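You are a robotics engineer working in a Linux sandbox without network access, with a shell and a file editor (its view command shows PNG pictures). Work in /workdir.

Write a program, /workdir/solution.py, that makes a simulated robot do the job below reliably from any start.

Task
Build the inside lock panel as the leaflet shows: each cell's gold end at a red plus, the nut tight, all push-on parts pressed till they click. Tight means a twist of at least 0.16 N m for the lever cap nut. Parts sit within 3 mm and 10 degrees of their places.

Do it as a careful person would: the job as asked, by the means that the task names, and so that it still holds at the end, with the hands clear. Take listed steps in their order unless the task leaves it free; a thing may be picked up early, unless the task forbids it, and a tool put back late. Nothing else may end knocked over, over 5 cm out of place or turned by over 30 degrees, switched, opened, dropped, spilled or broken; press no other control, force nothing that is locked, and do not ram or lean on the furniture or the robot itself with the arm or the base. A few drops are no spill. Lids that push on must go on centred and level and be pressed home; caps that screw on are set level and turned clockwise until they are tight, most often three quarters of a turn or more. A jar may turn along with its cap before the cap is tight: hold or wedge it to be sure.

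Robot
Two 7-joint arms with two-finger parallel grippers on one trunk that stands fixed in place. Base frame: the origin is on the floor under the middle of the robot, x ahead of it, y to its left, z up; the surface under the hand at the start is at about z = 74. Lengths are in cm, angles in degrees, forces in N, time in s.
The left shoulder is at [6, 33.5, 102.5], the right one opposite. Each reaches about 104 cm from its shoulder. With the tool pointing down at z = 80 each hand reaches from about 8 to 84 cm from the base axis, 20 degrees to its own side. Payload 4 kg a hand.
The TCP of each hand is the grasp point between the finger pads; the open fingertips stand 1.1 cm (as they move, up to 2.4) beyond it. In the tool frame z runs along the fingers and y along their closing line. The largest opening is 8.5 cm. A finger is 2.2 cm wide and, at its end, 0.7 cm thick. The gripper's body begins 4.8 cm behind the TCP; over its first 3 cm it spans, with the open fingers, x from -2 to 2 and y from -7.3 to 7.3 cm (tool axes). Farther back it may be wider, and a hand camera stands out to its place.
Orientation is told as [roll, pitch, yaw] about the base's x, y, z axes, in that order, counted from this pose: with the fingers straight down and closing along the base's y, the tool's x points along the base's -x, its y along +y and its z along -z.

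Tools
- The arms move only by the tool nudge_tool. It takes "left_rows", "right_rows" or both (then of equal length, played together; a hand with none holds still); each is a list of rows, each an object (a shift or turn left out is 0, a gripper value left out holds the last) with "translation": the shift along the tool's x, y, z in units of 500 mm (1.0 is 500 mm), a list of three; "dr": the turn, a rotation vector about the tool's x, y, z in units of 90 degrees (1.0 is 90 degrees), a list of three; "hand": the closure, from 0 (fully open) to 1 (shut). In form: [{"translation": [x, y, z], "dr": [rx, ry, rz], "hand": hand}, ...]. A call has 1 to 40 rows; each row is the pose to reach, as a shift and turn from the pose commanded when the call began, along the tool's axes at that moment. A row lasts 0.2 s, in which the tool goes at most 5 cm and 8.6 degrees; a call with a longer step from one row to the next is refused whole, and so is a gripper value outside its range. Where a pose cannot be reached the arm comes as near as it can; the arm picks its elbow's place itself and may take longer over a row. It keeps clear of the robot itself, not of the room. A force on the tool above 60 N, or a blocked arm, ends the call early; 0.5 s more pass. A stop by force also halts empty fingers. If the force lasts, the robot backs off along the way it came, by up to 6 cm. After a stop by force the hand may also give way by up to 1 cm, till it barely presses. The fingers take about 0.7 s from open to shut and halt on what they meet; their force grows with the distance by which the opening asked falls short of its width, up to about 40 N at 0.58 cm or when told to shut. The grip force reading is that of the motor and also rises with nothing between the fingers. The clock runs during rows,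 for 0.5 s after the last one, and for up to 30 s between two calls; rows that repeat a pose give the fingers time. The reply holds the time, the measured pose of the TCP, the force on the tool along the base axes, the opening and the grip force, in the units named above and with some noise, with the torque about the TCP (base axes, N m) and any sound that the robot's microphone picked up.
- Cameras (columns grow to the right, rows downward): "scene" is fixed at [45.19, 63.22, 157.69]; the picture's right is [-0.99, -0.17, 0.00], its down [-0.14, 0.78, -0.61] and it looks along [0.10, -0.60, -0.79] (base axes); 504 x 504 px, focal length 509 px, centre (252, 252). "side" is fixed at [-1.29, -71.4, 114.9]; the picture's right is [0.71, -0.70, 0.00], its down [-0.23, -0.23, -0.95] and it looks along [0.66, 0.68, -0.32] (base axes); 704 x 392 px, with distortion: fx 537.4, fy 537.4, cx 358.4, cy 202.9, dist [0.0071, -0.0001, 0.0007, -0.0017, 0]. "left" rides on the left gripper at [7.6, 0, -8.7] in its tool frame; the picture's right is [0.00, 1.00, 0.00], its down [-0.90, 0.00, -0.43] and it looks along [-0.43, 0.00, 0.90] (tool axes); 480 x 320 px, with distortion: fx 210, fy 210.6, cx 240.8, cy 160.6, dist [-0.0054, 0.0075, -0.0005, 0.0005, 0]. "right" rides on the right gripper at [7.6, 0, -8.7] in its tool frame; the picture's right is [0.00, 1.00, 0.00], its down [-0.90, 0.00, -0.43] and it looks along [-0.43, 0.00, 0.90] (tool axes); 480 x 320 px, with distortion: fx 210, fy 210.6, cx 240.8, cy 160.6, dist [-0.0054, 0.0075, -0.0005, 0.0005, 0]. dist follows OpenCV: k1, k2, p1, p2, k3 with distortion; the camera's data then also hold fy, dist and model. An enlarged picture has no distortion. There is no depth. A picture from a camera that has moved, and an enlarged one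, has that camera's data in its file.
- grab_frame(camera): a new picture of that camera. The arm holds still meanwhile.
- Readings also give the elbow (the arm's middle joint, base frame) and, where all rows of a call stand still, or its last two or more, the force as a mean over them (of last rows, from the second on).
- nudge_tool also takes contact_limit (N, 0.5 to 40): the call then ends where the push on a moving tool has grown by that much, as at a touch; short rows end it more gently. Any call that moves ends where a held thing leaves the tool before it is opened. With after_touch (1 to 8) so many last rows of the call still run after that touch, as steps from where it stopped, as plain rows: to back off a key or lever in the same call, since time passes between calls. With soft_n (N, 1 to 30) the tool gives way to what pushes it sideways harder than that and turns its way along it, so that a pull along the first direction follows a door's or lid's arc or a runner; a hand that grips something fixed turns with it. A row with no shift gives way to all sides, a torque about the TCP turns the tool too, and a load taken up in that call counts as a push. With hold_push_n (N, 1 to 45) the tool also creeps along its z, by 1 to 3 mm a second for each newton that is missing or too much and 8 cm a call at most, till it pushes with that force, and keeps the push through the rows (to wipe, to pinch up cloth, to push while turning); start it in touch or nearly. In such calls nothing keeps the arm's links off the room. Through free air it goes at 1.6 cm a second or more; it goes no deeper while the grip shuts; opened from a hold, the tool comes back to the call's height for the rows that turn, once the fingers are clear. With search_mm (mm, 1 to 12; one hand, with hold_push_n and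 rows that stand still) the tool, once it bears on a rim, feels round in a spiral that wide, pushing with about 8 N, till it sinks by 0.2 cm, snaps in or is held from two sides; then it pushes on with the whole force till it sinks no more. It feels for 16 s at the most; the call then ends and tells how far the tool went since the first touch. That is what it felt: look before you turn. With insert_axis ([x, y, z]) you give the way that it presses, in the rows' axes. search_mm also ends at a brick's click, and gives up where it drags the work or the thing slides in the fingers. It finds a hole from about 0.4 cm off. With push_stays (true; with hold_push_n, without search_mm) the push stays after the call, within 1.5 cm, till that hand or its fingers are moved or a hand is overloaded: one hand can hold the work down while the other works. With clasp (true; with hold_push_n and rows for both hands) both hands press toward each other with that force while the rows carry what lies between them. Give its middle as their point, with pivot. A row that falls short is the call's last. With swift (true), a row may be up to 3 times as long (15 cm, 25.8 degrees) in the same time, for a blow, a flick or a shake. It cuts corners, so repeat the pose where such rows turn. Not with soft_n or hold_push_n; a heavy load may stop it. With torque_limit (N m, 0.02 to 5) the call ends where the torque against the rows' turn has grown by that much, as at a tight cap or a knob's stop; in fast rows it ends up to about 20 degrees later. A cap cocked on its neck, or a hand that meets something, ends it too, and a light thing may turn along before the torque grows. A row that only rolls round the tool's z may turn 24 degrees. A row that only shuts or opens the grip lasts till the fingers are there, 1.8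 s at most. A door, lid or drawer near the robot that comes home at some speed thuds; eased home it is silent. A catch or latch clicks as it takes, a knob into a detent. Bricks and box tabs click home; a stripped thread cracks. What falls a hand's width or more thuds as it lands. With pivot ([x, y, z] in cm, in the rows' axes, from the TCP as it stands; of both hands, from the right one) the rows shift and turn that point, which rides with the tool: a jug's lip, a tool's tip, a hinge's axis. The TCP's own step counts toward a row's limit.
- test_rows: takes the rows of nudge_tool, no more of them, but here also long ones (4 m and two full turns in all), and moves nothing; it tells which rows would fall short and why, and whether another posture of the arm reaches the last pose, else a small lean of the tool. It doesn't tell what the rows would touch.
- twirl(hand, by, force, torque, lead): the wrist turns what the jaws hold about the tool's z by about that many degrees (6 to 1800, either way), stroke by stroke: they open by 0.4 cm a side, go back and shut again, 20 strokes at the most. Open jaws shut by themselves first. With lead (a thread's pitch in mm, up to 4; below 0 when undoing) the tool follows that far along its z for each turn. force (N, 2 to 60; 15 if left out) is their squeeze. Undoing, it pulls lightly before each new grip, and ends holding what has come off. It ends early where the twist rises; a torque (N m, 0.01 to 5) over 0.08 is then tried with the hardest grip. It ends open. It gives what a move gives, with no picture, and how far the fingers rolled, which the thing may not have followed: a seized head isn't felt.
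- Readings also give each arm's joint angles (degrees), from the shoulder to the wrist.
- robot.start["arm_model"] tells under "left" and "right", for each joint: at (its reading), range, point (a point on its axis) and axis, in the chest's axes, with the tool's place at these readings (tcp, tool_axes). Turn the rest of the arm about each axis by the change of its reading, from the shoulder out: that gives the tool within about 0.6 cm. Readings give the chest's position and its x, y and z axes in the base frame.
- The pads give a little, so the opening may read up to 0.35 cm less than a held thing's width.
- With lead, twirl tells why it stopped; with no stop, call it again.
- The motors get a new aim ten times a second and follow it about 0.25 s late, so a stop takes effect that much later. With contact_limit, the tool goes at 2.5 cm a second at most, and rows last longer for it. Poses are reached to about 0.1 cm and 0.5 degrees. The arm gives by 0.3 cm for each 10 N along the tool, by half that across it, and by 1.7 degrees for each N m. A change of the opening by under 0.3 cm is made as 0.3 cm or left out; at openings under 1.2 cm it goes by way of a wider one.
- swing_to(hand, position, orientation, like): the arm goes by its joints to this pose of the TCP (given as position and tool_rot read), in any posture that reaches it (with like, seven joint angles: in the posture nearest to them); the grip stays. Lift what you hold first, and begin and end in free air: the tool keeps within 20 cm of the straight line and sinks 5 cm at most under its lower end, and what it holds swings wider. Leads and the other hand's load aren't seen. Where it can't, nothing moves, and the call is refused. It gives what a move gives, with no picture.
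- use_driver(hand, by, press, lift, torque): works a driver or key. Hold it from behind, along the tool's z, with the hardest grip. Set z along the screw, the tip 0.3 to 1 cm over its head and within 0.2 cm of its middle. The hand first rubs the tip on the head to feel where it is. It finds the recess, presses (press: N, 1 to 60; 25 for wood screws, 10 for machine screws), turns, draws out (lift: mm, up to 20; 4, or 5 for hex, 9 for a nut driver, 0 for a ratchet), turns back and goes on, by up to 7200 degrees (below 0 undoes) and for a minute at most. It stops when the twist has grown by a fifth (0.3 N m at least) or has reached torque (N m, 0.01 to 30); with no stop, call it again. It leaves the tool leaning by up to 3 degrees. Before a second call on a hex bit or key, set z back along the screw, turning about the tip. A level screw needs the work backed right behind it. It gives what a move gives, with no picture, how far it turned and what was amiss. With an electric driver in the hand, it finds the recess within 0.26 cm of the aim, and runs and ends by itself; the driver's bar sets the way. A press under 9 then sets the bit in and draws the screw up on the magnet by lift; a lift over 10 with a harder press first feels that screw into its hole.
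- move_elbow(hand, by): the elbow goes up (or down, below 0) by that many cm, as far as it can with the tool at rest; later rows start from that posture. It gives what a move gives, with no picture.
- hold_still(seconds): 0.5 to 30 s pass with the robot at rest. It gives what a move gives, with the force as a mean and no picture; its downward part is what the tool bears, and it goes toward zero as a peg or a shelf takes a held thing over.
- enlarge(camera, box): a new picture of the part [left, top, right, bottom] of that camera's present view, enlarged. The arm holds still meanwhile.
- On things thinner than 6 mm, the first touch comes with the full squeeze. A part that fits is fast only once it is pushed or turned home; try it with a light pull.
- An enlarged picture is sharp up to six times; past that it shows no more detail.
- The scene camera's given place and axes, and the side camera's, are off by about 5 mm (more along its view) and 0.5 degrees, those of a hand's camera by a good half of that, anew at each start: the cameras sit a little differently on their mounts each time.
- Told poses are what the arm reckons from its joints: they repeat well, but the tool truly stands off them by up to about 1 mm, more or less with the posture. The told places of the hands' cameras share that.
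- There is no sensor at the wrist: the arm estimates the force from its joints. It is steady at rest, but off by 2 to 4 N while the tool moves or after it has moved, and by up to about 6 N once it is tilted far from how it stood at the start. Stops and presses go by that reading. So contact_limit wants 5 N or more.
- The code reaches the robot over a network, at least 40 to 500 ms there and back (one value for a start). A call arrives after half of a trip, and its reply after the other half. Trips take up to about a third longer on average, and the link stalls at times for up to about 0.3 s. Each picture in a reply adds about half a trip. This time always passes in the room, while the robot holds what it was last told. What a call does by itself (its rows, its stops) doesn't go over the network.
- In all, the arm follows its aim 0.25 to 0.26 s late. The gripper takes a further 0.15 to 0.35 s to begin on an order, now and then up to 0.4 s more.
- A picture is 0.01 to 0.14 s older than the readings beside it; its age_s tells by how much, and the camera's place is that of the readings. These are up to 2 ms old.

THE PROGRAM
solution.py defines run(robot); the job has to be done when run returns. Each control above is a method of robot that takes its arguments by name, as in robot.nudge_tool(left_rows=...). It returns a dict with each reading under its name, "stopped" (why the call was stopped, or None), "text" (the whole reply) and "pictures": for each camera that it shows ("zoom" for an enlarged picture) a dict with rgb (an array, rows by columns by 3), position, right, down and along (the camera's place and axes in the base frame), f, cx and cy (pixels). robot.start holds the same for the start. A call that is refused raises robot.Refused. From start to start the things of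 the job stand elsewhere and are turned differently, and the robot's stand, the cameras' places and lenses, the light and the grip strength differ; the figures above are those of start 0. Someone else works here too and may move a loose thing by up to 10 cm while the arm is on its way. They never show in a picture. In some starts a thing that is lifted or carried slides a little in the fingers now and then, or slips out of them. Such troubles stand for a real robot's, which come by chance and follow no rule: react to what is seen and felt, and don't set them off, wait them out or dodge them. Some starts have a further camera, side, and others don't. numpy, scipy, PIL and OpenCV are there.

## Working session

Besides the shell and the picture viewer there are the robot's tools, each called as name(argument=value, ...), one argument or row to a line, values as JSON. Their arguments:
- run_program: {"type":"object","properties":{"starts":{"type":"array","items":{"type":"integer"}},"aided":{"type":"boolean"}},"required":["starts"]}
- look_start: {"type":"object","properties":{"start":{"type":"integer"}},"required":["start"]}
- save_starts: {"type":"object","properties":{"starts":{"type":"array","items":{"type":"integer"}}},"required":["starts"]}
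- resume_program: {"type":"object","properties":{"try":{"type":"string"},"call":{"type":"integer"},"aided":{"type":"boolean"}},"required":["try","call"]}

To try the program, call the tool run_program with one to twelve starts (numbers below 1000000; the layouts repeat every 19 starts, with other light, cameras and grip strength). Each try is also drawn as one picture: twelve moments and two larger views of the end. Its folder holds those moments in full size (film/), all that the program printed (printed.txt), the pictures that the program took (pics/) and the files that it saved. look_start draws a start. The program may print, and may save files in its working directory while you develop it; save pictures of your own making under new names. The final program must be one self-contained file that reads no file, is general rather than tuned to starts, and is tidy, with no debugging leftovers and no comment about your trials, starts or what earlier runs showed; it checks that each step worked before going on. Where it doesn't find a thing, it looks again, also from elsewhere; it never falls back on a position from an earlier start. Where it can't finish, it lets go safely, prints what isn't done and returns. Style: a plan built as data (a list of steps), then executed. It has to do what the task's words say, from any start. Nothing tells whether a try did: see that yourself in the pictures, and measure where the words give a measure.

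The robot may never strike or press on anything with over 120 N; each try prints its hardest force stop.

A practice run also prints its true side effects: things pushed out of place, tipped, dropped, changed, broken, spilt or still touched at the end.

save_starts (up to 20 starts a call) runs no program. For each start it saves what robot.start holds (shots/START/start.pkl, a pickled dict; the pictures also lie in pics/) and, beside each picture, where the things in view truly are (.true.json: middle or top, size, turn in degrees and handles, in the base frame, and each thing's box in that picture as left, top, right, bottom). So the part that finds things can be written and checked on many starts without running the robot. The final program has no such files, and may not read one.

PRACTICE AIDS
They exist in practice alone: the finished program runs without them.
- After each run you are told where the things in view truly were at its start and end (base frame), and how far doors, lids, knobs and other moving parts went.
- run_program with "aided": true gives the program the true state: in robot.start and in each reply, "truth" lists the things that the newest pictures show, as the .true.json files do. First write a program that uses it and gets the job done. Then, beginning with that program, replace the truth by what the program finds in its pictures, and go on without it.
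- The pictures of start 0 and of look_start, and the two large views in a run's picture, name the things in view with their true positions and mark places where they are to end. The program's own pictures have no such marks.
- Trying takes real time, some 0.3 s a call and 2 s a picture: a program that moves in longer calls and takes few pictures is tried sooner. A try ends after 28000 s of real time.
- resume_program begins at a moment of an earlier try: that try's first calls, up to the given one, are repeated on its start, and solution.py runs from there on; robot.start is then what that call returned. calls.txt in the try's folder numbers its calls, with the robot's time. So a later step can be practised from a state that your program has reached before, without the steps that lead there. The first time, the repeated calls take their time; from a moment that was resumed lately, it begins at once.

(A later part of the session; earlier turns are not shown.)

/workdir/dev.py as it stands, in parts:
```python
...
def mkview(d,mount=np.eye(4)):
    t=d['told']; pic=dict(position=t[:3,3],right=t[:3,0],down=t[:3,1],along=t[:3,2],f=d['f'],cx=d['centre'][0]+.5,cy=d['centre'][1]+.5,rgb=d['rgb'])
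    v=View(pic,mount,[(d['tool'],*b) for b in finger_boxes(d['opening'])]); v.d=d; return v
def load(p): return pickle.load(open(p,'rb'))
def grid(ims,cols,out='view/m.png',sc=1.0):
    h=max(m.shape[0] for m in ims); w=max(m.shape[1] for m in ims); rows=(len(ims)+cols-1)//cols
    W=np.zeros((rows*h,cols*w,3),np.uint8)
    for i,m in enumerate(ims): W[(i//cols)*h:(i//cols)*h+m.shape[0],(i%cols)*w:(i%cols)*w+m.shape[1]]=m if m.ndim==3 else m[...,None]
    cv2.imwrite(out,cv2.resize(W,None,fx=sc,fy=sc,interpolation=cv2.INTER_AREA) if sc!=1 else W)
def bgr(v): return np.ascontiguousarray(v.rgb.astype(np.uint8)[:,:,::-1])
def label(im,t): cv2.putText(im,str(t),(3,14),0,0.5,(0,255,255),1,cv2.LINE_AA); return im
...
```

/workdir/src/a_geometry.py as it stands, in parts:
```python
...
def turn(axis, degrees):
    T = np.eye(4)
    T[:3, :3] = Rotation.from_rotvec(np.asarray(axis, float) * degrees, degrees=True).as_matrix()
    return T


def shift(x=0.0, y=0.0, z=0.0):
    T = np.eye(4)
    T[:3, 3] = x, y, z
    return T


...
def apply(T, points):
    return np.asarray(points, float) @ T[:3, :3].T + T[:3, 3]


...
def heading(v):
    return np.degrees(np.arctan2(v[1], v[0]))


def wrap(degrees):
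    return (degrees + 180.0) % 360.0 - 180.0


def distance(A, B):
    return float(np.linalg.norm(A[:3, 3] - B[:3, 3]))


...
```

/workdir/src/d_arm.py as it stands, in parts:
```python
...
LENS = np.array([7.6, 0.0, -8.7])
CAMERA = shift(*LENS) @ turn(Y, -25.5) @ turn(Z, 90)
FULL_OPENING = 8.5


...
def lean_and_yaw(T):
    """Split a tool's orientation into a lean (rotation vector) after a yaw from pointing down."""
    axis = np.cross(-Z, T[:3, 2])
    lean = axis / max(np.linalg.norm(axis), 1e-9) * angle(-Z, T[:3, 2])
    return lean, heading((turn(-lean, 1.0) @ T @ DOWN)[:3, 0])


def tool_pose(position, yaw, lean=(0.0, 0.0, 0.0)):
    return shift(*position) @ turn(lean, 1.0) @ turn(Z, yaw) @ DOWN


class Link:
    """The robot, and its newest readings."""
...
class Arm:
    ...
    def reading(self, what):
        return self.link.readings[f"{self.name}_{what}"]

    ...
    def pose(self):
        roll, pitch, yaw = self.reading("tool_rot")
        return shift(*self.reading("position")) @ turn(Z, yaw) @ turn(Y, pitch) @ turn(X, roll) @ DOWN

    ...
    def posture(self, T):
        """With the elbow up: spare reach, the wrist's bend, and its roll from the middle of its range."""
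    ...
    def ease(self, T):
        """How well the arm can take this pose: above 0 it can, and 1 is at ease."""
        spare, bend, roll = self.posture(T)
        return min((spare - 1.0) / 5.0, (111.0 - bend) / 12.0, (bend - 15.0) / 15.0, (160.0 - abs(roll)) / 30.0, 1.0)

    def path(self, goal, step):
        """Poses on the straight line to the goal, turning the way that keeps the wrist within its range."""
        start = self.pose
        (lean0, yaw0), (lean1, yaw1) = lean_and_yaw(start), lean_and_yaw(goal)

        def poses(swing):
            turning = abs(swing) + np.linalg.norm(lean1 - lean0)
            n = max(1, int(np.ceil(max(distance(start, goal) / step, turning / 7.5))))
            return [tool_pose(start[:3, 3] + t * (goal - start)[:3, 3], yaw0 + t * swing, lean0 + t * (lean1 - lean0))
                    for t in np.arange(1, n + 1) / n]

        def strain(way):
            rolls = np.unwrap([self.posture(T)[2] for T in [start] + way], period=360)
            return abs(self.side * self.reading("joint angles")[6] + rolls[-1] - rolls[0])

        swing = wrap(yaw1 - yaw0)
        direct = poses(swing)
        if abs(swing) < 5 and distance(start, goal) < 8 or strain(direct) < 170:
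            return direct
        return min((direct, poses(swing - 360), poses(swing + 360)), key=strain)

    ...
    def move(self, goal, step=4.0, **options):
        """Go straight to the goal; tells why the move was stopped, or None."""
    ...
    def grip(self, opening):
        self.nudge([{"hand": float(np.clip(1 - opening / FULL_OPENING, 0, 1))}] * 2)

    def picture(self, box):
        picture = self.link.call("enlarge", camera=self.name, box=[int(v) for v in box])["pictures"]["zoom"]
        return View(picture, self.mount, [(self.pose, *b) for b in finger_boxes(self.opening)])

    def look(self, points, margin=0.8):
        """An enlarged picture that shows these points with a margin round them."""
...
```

View /workdir/view/m.png

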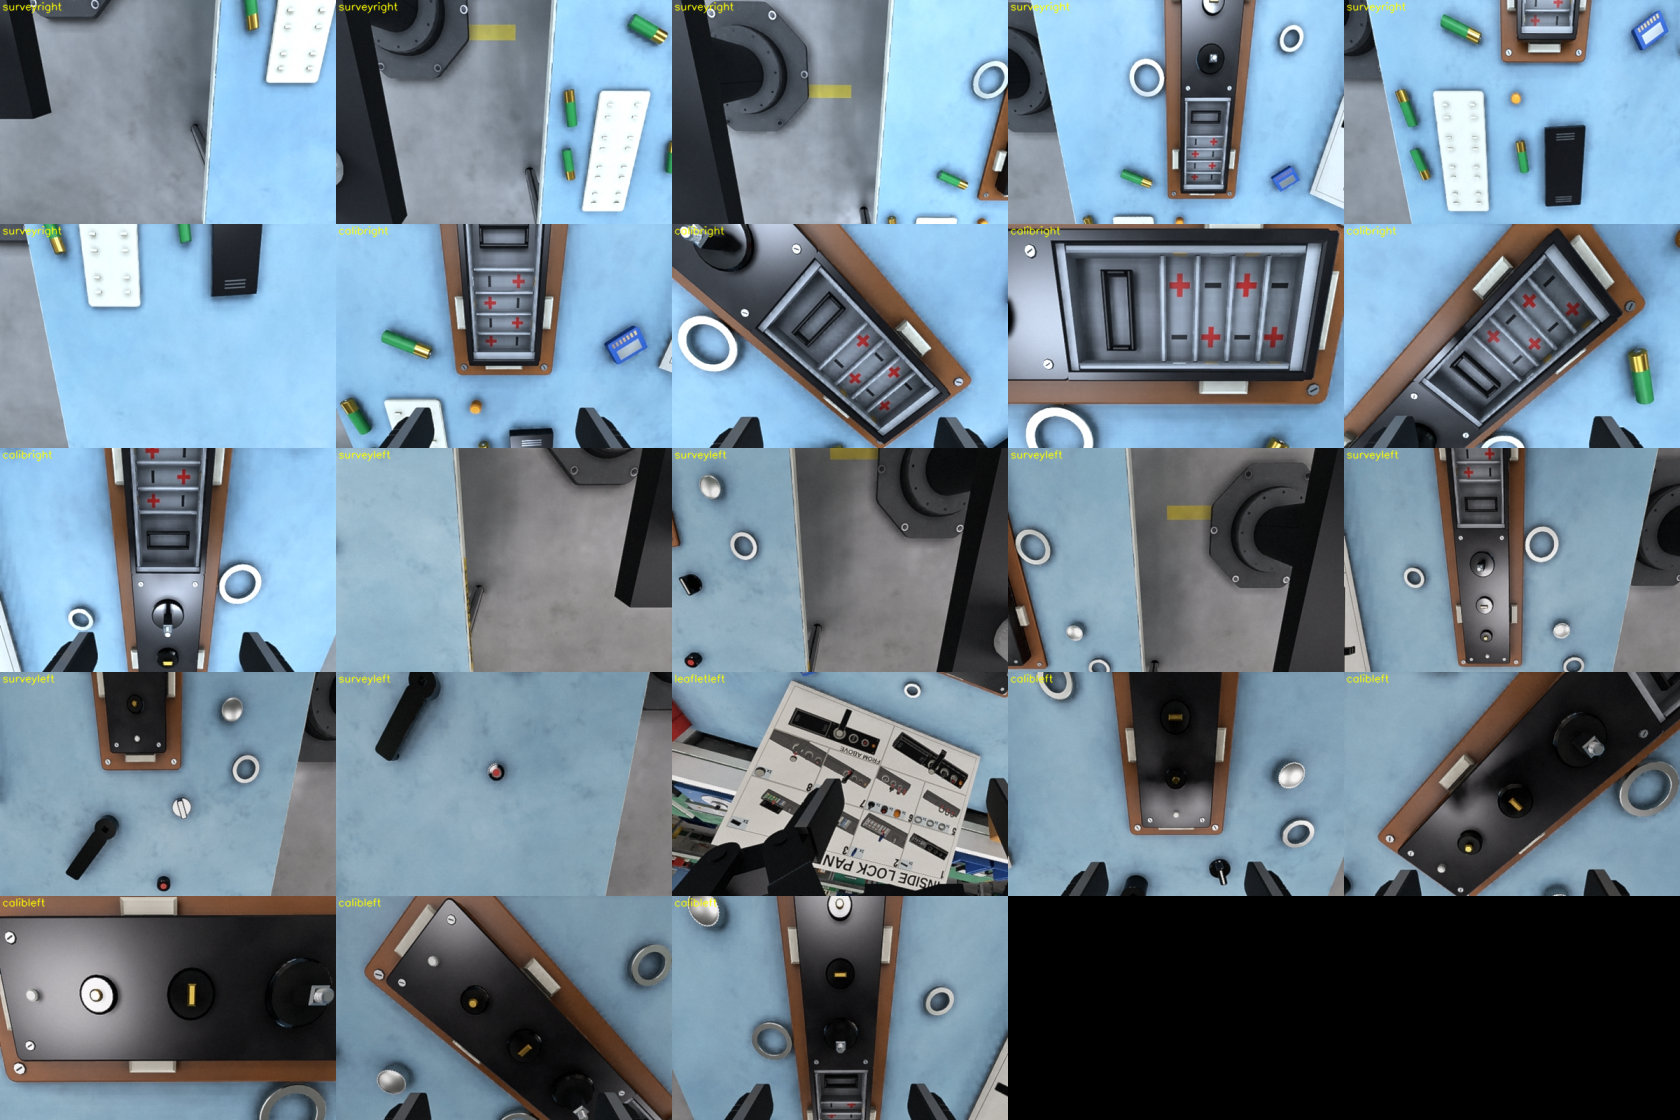

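```bash
cd /workdir; python3 - <<'E'
import json,glob,pickle
short={'large trim ring':'L','medium trim ring':'M','small trim ring':'S','paddle lever':'lev','battery cell':'c','lever cap nut':'nut','turn piece':'tp','privacy button':'btn','lamp lens':'lens','radio module':'mod','cell bay cover':'cov','cell rest':'rest','inside panel shell':'PAN','panel leaflet':'leaf'}
for s in range(19):
    th={}
    for f in glob.glob(f'shots/{s}/pics/*.true.json'):
        for t in json.load(open(f))['things']: th[(t['name'],tuple(t['centre']))]=t
    print(s,' '.join(f"{short[k[0]]}({k[1][0]:.0f},{k[1][1]:.0f})" for k,t in sorted(th.items())))
E
```

```text
0 c(45,-25) c(46,-33) c(54,-15) c(62,-32) cov(68,-34) rest(52,-32) PAN(64,0) lens(60,-23) L(56,-1) nut(52,12) M(50,19) lev(72,30) btn(61,37) mod(77,-16) S(74,4) tp(58,24)
1 c(41,-41) c(41,-18) c(54,-42) c(59,-33) cov(70,-28) rest(46,-37) PAN(59,-5) lens(69,-14) L(48,29) nut(82,26) M(50,39) lev(64,20) btn(49,-19) mod(72,2) S(69,-5) tp(44,14)
2 c(40,-55) c(41,-31) c(42,-23) c(46,-49) cov(54,-59) rest(48,-42) PAN(59,-10) lens(46,-6) L(50,31) nut(72,6) M(65,18) lev(46,19) btn(71,-12) mod(46,6) S(58,27) tp(49,-24)
3 c(41,-31) c(42,-15) c(48,-8) c(58,-34) cov(61,-24) rest(48,-27) PAN(59,5) lens(47,32) L(64,35) nut(59,28) M(45,24) lev(74,42) btn(44,1) mod(77,-20) S(52,38) tp(55,46)
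4 c(34,-40) c(42,-17) c(46,-44) c(48,-32) cov(71,-41) rest(45,-41) PAN(54,-5) lens(45,-1) L(45,35) nut(56,18) M(40,16) lev(59,28) btn(40,10) mod(65,-28) S(38,3) tp(63,-0)
5 c(42,-37) c(42,-29) c(46,-23) c(56,-48) cov(65,-36) rest(48,-32) PAN(59,0) lens(70,-8) L(72,43) nut(48,22) M(52,30) lev(46,43) btn(54,-23) mod(50,-10) S(62,26) tp(45,35)
6 c(52,-30) c(53,-9) c(53,-37) c(61,-45) cov(75,-32) rest(52,-32) PAN(64,0) lens(55,-18) L(54,26) nut(50,8) M(59,45) lev(71,36) btn(56,-3) mod(49,-18) S(47,14) tp(81,8)
7 c(35,-40) c(36,-30) c(39,-14) c(43,-43) cov(67,-27) rest(42,-33) PAN(54,0) lens(44,3) L(39,44) nut(56,24) M(51,31) lev(57,44) btn(38,5) mod(70,-5) S(69,18) tp(67,35)
8 c(39,-40) c(41,-22) c(48,-21) c(57,-18) cov(58,-30) rest(36,-24) PAN(49,5) lens(34,31) L(49,46) nut(58,25) M(39,34) lev(66,39) btn(42,21) mod(36,16) S(33,10) tp(36,4)
9 c(25,-16) c(28,-36) c(34,-9) c(42,-15) cov(56,-24) rest(32,-22) PAN(44,10) lens(52,-1) L(48,43) nut(43,34) M(27,38) lev(56,28) btn(27,15) mod(27,4) S(55,39) tp(32,-7)
10 c(35,-37) c(41,-28) c(43,-42) c(49,-36) cov(60,-40) rest(42,-42) PAN(54,-10) lens(44,-0) L(41,-10) nut(64,-7) M(49,16) lev(60,16) btn(41,23) mod(38,-22) S(47,30) tp(65,26)
11 c(40,-45) c(40,-36) c(45,-28) c(46,-56) cov(70,-27) rest(48,-42) PAN(59,-10) lens(42,-16) L(51,38) nut(70,11) M(42,28) lev(68,20) btn(45,18) mod(47,-21) S(53,14) tp(49,-14)
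12 c(43,-37) c(47,-20) c(51,-40) c(56,-25) cov(71,-28) rest(52,-37) PAN(59,-5) lens(38,4) L(44,33) nut(53,31) M(43,40) lev(72,28) btn(68,-2) mod(72,-13) S(42,21) tp(71,4)
13 c(52,-35) c(58,-56) c(60,-28) c(63,-38) cov(77,-38) rest(52,-37) PAN(64,-5) lens(46,-37) L(76,12) nut(78,4) M(49,18) lev(59,23) btn(52,-1) mod(44,-45) S(47,28) tp(76,-11)
14 c(38,-33) c(40,-42) c(42,-20) c(51,-55) cov(52,-44) rest(40,-40) PAN(54,-10) lens(64,-5) L(41,-6) nut(54,21) M(48,32) lev(63,9) btn(67,-13) mod(66,-21) S(54,15) tp(41,6)
15 c(37,-29) c(44,-24) c(50,-44) c(51,-52) cov(62,-32) rest(45,-41) PAN(54,-5) lens(44,-4) L(37,4) nut(44,13) M(42,27) lev(49,39) btn(49,22) mod(66,-9) S(58,20) tp(66,33)
16 c(37,-41) c(38,-20) c(49,-48) c(54,-36) cov(65,-34) PAN(54,-5) lens(68,11) L(51,25) nut(64,-10) M(46,41) lev(61,33) btn(66,-18) mod(43,21) S(39,2) tp(45,29)
17 c(34,-33) c(36,-20) c(39,-2) c(49,-24) cov(59,-29) rest(44,-24) PAN(54,10) lens(67,-8) L(44,25) nut(65,26) M(38,31) lev(59,38) btn(46,10) mod(67,17) S(39,38) tp(36,14)
18 c(27,-40) c(28,-32) c(35,-22) c(37,-34) cov(54,-39) rest(37,-36) PAN(44,0) lens(28,-7) L(41,32) nut(34,23) M(30,38) lev(56,9) btn(62,19) mod(29,-20) S(46,38) tp(32,4)
```

```bash
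cd /workdir; python3 - <<'E'
s=open('src/d_arm.py').read()
s=s.replace('''FULL_OPENING = 8.5
''','''SIGHT = turn(Y, -10)[:3, 2]
FULL_OPENING = 8.5
''')
s=s.replace('''    def path(self, goal, step):''','''    def outward(self, point):
        """The axis about which the tool leans to point away from the shoulder."""
        return turn(Z, heading(point - self.shoulder) - 90)[:3, 0]

    def viewpoints(self, target, span, yaws, lean=(0.0, 0.0, 0.0)):
        """Poses within reach from which the camera sees the target `span` away, the most upright first."""
        for extra in (0, 8, 16, 24, 32):
            for yaw in yaws:
                T = tool_pose((0, 0, 0), yaw, lean + extra * self.outward(target))
                T = shift(*(target - apply(T, LENS + span * SIGHT))) @ T
                if self.ease(T) > 0.15:
                    yield T

    def path(self, goal, step):''')
open('src/d_arm.py','w').write(s)
E
cat > collect.py <<'E'
import pickle
def run(robot):
    link=Link(robot); L,R=Arm(link,'left'),Arm(link,'right'); out={'views':[],'log':[]}
    def keep(tag,arm,v,**kw):
        out['views'].append(dict(tag=tag,arm=arm.name,told=v.told,f=v.f,centre=v.centre,rgb=v.rgb.astype(np.uint8),tool=arm.pose,opening=arm.opening,joints=arm.reading('joint angles'),**kw))
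        for t in link.readings.get('truth',[]): truth[t['name'],tuple(np.round(t['centre']))]=t
    truth={(t['name'],tuple(np.round(t['centre']))):t for t in robot.start['truth']}
    def go(arm,T):
        if T is None: print('none'); return False
        s=arm.move(T); e=distance(arm.pose,T)
        sp,b,r=arm.posture(arm.pose); j=arm.reading('joint angles')
        out['log'].append((arm.name,T,arm.pose,(sp,b,r),j,s))
        if e>0.5 or s: print(arm.name,np.round(T[:3,3],1),'err',round(e,2),round(sp,1),round(b),round(r*arm.side),j,s or '')
        return True
    park=lambda a: go(a,tool_pose((32,a.side*52,104),a.side*110))
    for a in (L,R): go(a,shift(z=max(0,104-a.pose[2,3]))@a.pose)
    park(L)
    pan=np.array(next(t for t in truth.values() if t['name'].startswith('inside'))['centre']); pan[2]=74
    go(R,next(R.viewpoints(np.array([54,0,74.]),44,[-90]),None)); keep('first',R,R.picture([30,0,450,280]))
    for a in (R,L):
        for dx,ys in ((-11,(-50,-30,-10)),(11,(-10,-30,-50))):
            for dy in ys:
                t=pan+(dx,-a.side*dy,0)
                if go(a,next(a.viewpoints(t,38,[a.side*90]),None)): keep('survey',a,a.picture([100,0,380,187]),target=t)
        if a is L:
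            go(a,tool_pose((pan[0]-2,pan[1]+4,101),20,(0,-25,0))); a.grip(0); keep('leaflet',a,a.look([[pan[0]+22,pan[1]+y,z] for y in(-22,24) for z in(75,98)])); a.grip(8.5)
        for y,yaw,side in ((-9,90,0),(9,90,22),(9,180,0),(-9,180,-22),(-9,270,0),(9,270,22)):
            t=pan+(0,y,3); lean=np.cross(Z,a.outward(t))*side*a.side
            if go(a,next(a.viewpoints(t,24,[a.side*(yaw+k) for k in(0,-15,15)],lean),None)):
                keep('calib',a,a.look([t+(x,y,0) for x in(-4,4) for y in(-7,7)],0.2))
        go(a,shift(z=max(0,92-a.pose[2,3]))@a.pose)
        for key,t in sorted(truth.items(),key=lambda k:k[0][1][1]):
            c=np.array(t['centre'])
            if t['name'] in('cell rest','inside panel shell','panel leaflet') or (c[1]>0)!=(a is L): continue
            now=lean_and_yaw(a.pose)[1]
            if not go(a,next(a.viewpoints(c,24,sorted(range(0,360,30),key=lambda y:abs(wrap(y-now)))),None)): continue
            r=max(max(t['size'])/2+2,5); keep('part',a,a.look(c,r),thing=t)
            if t['name']=='battery cell':
                o=[T for T in (tool_pose(c+(0,0,10),t['yaw']+k) for k in (90,270)) if a.ease(T)>0.1]
                if o: go(a,o[0]); keep('part2',a,a.look(c,3.5),thing=t)
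        go(a,shift(z=max(0,103-a.pose[2,3]))@a.pose); park(a)
    out['truth']=list(truth.values()); out['start']={k:v for k,v in robot.start.items() if k!='pictures'}
    out['full']={k:{kk:vv for kk,vv in p.items() if kk!='rgb'} for k,p in robot.start['pictures'].items()}
    pickle.dump(out,open('data.pkl','wb'))
E
cat src/a_geometry.py src/c_fit.py src/d_arm.py collect.py > solution.py
```

```text
(no output)
```

run_program(
  starts=[13],
  aided=true,
)

```text
start 13: the program ran to its end; ended at 139 s after 101 calls; force stops 0; side effects: none; picture: runs/006_start13/film.png
truly, at the start (base frame, cm): large trim ring middle [75.6, 12.1, 74.4], turned 29.0 degrees; medium trim ring middle [49.4, 18.3, 74.4], turned -116.0 degrees; small trim ring middle [47.3, 27.9, 74.4], turned -57.0 degrees; paddle lever middle [58.9, 22.8, 75.2], turned 146.0 degrees; battery cell middle [59.9, -28.5, 74.7], turned 31.0 degrees; battery cell middle [52.5, -34.7, 75.3], turned -90.0 degrees; battery cell middle [63.4, -37.9, 74.7], turned -107.0 degrees; battery cell middle [57.7, -56.3, 74.7], turned -41.0 degrees; lever cap nut middle [77.6, 3.6, 74.7], turned 66.0 degrees; turn piece middle [76.1, -10.9, 75.0], turned -149.0 degrees; privacy button middle [52.4, -1.4, 74.8], turned -163.0 degrees; lamp lens middle [45.7, -36.8, 74.6], turned -152.0 degrees; radio module middle [44.4, -44.6, 74.5], turned -49.0 degrees; cell bay cover middle [76.7, -37.5, 74.6], turned -37.0 degrees; cell rest middle [52.5, -37.0, 74.5], turned -90.0 degrees; inside panel shell middle [64.0, -5.0, 78.1], turned -90.0 degrees
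truly, at the end (base frame, cm): large trim ring middle [75.6, 12.1, 74.4], turned 29.0 degrees; medium trim ring middle [49.4, 18.3, 74.4], turned -116.0 degrees; small trim ring middle [47.3, 27.9, 74.4], turned -57.0 degrees; paddle lever middle [58.9, 22.8, 75.2], turned 146.0 degrees; battery cell middle [59.9, -28.5, 74.7], turned 31.0 degrees; battery cell middle [52.5, -34.7, 75.3], turned -90.0 degrees; battery cell middle [63.4, -37.9, 74.7], turned -107.0 degrees; battery cell middle [57.7, -56.3, 74.7], turned -41.0 degrees; lever cap nut middle [77.6, 3.6, 74.7], turned 66.0 degrees; turn piece middle [76.1, -10.9, 75.0], turned -149.0 degrees; privacy button middle [52.4, -1.4, 74.8], turned -163.0 degrees; lamp lens middle [45.7, -36.8, 74.6], turned -152.0 degrees; radio module middle [44.4, -44.6, 74.5], turned -49.0 degrees; cell bay cover middle [76.7, -37.5, 74.6], turned -37.0 degrees; cell rest middle [52.5, -37.0, 74.5], turned -90.0 degrees
none
left [ 91.7  42.4 103. ] err 2.13 -0.0 77 -24 [-6.0, 69.4, 11.2, 2.2, -10.8, 75.9, -23.5]
```

```bash
cd /workdir; python3 - <<'E'
from dev import *
d=load('runs/006_start13/data.pkl')
vs=[mkview(v) for v in d['views']]
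grid([label(bgr(v),v.d['tag']+v.d['arm']) for v in vs],7,sc=0.55)
E
```

```text
(no output)
```

View /workdir/view/m.png

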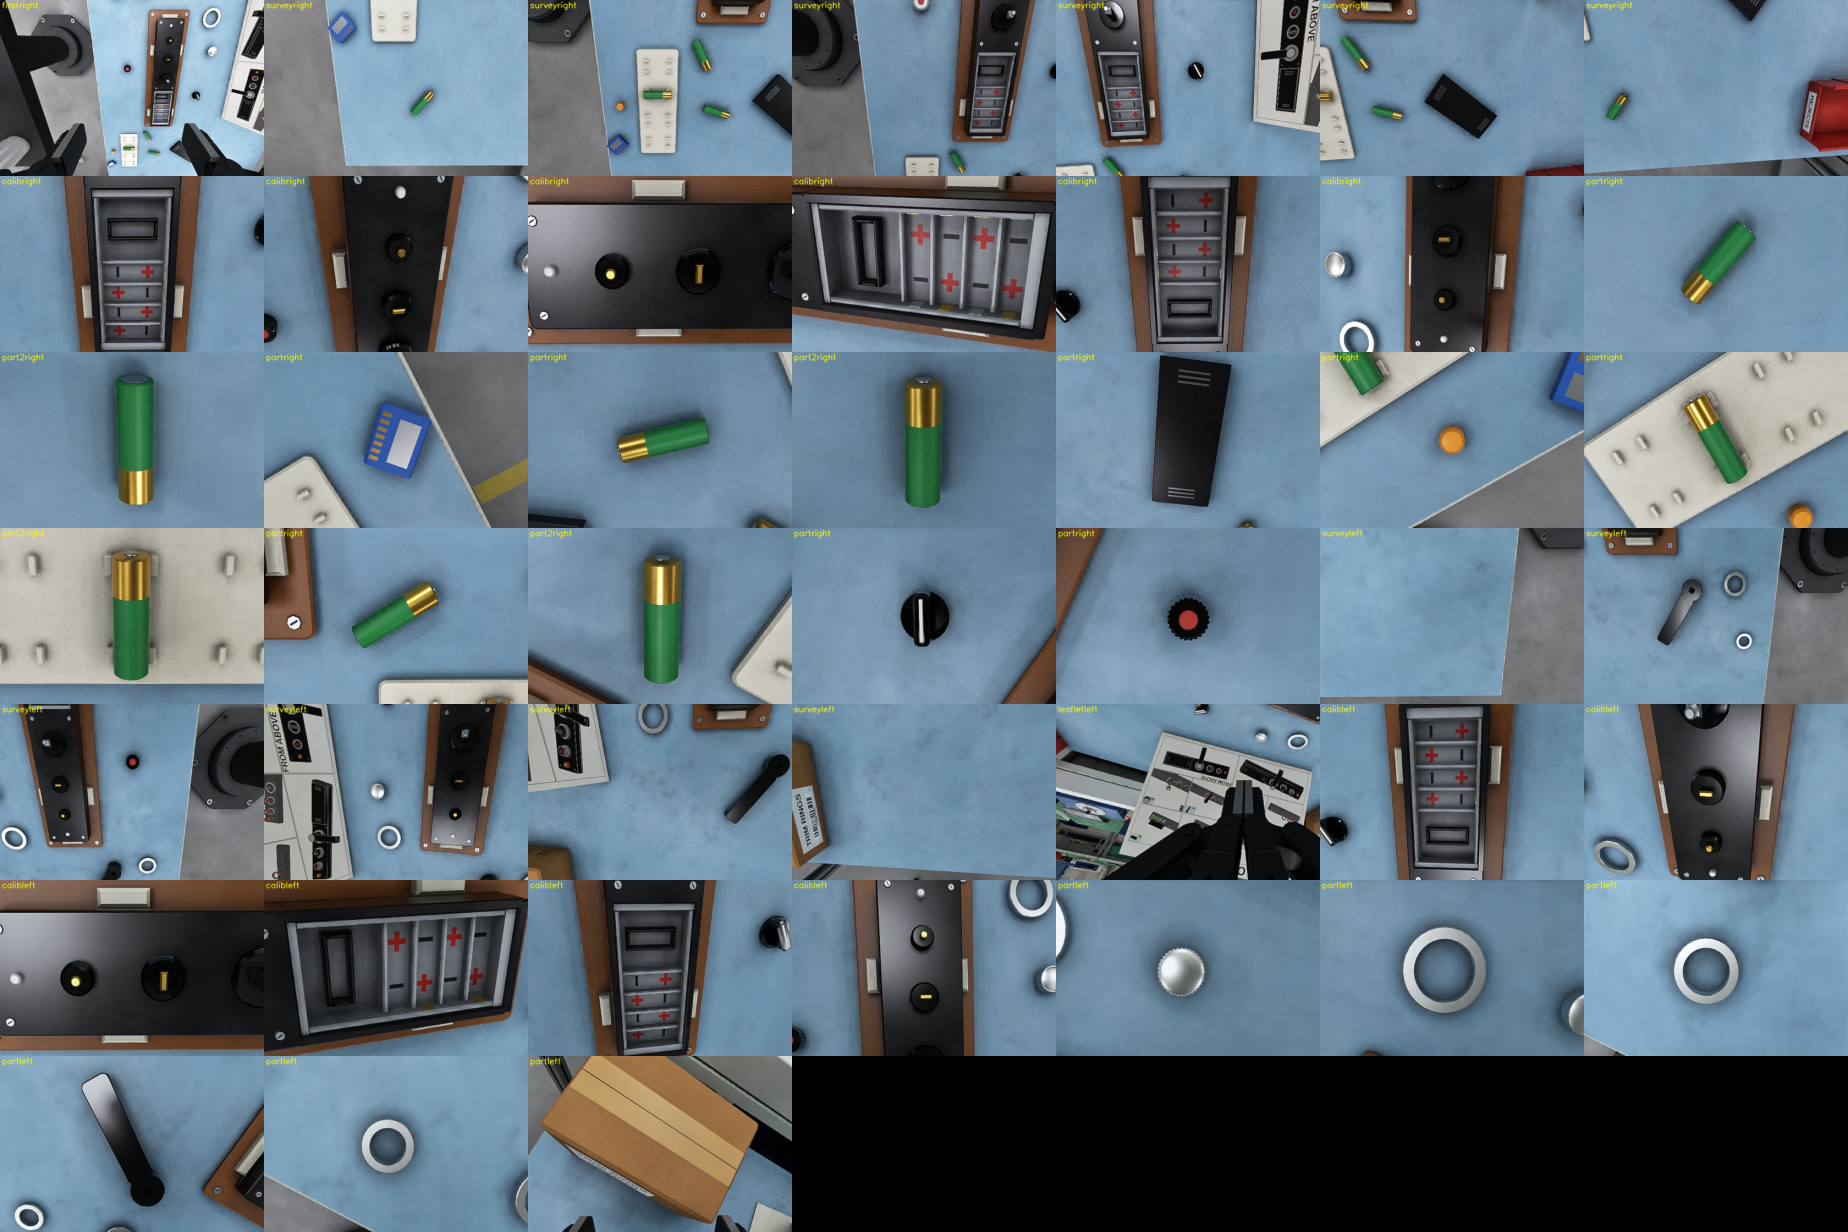

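```bash
cd /workdir; sed -i "s/if t\['name'\] in('cell rest','inside panel shell','panel leaflet') or/if max(t['size'])>13 or t['size'][2]>4 or/" collect.py; sed -i "s/if T is None: print('none'); return False/if T is None: return False/" collect.py; cat src/a_geometry.py src/c_fit.py src/d_arm.py collect.py > solution.py; grep -n "max(t\['size'\])>13" solution.py | wc -l
```

```text
1
```

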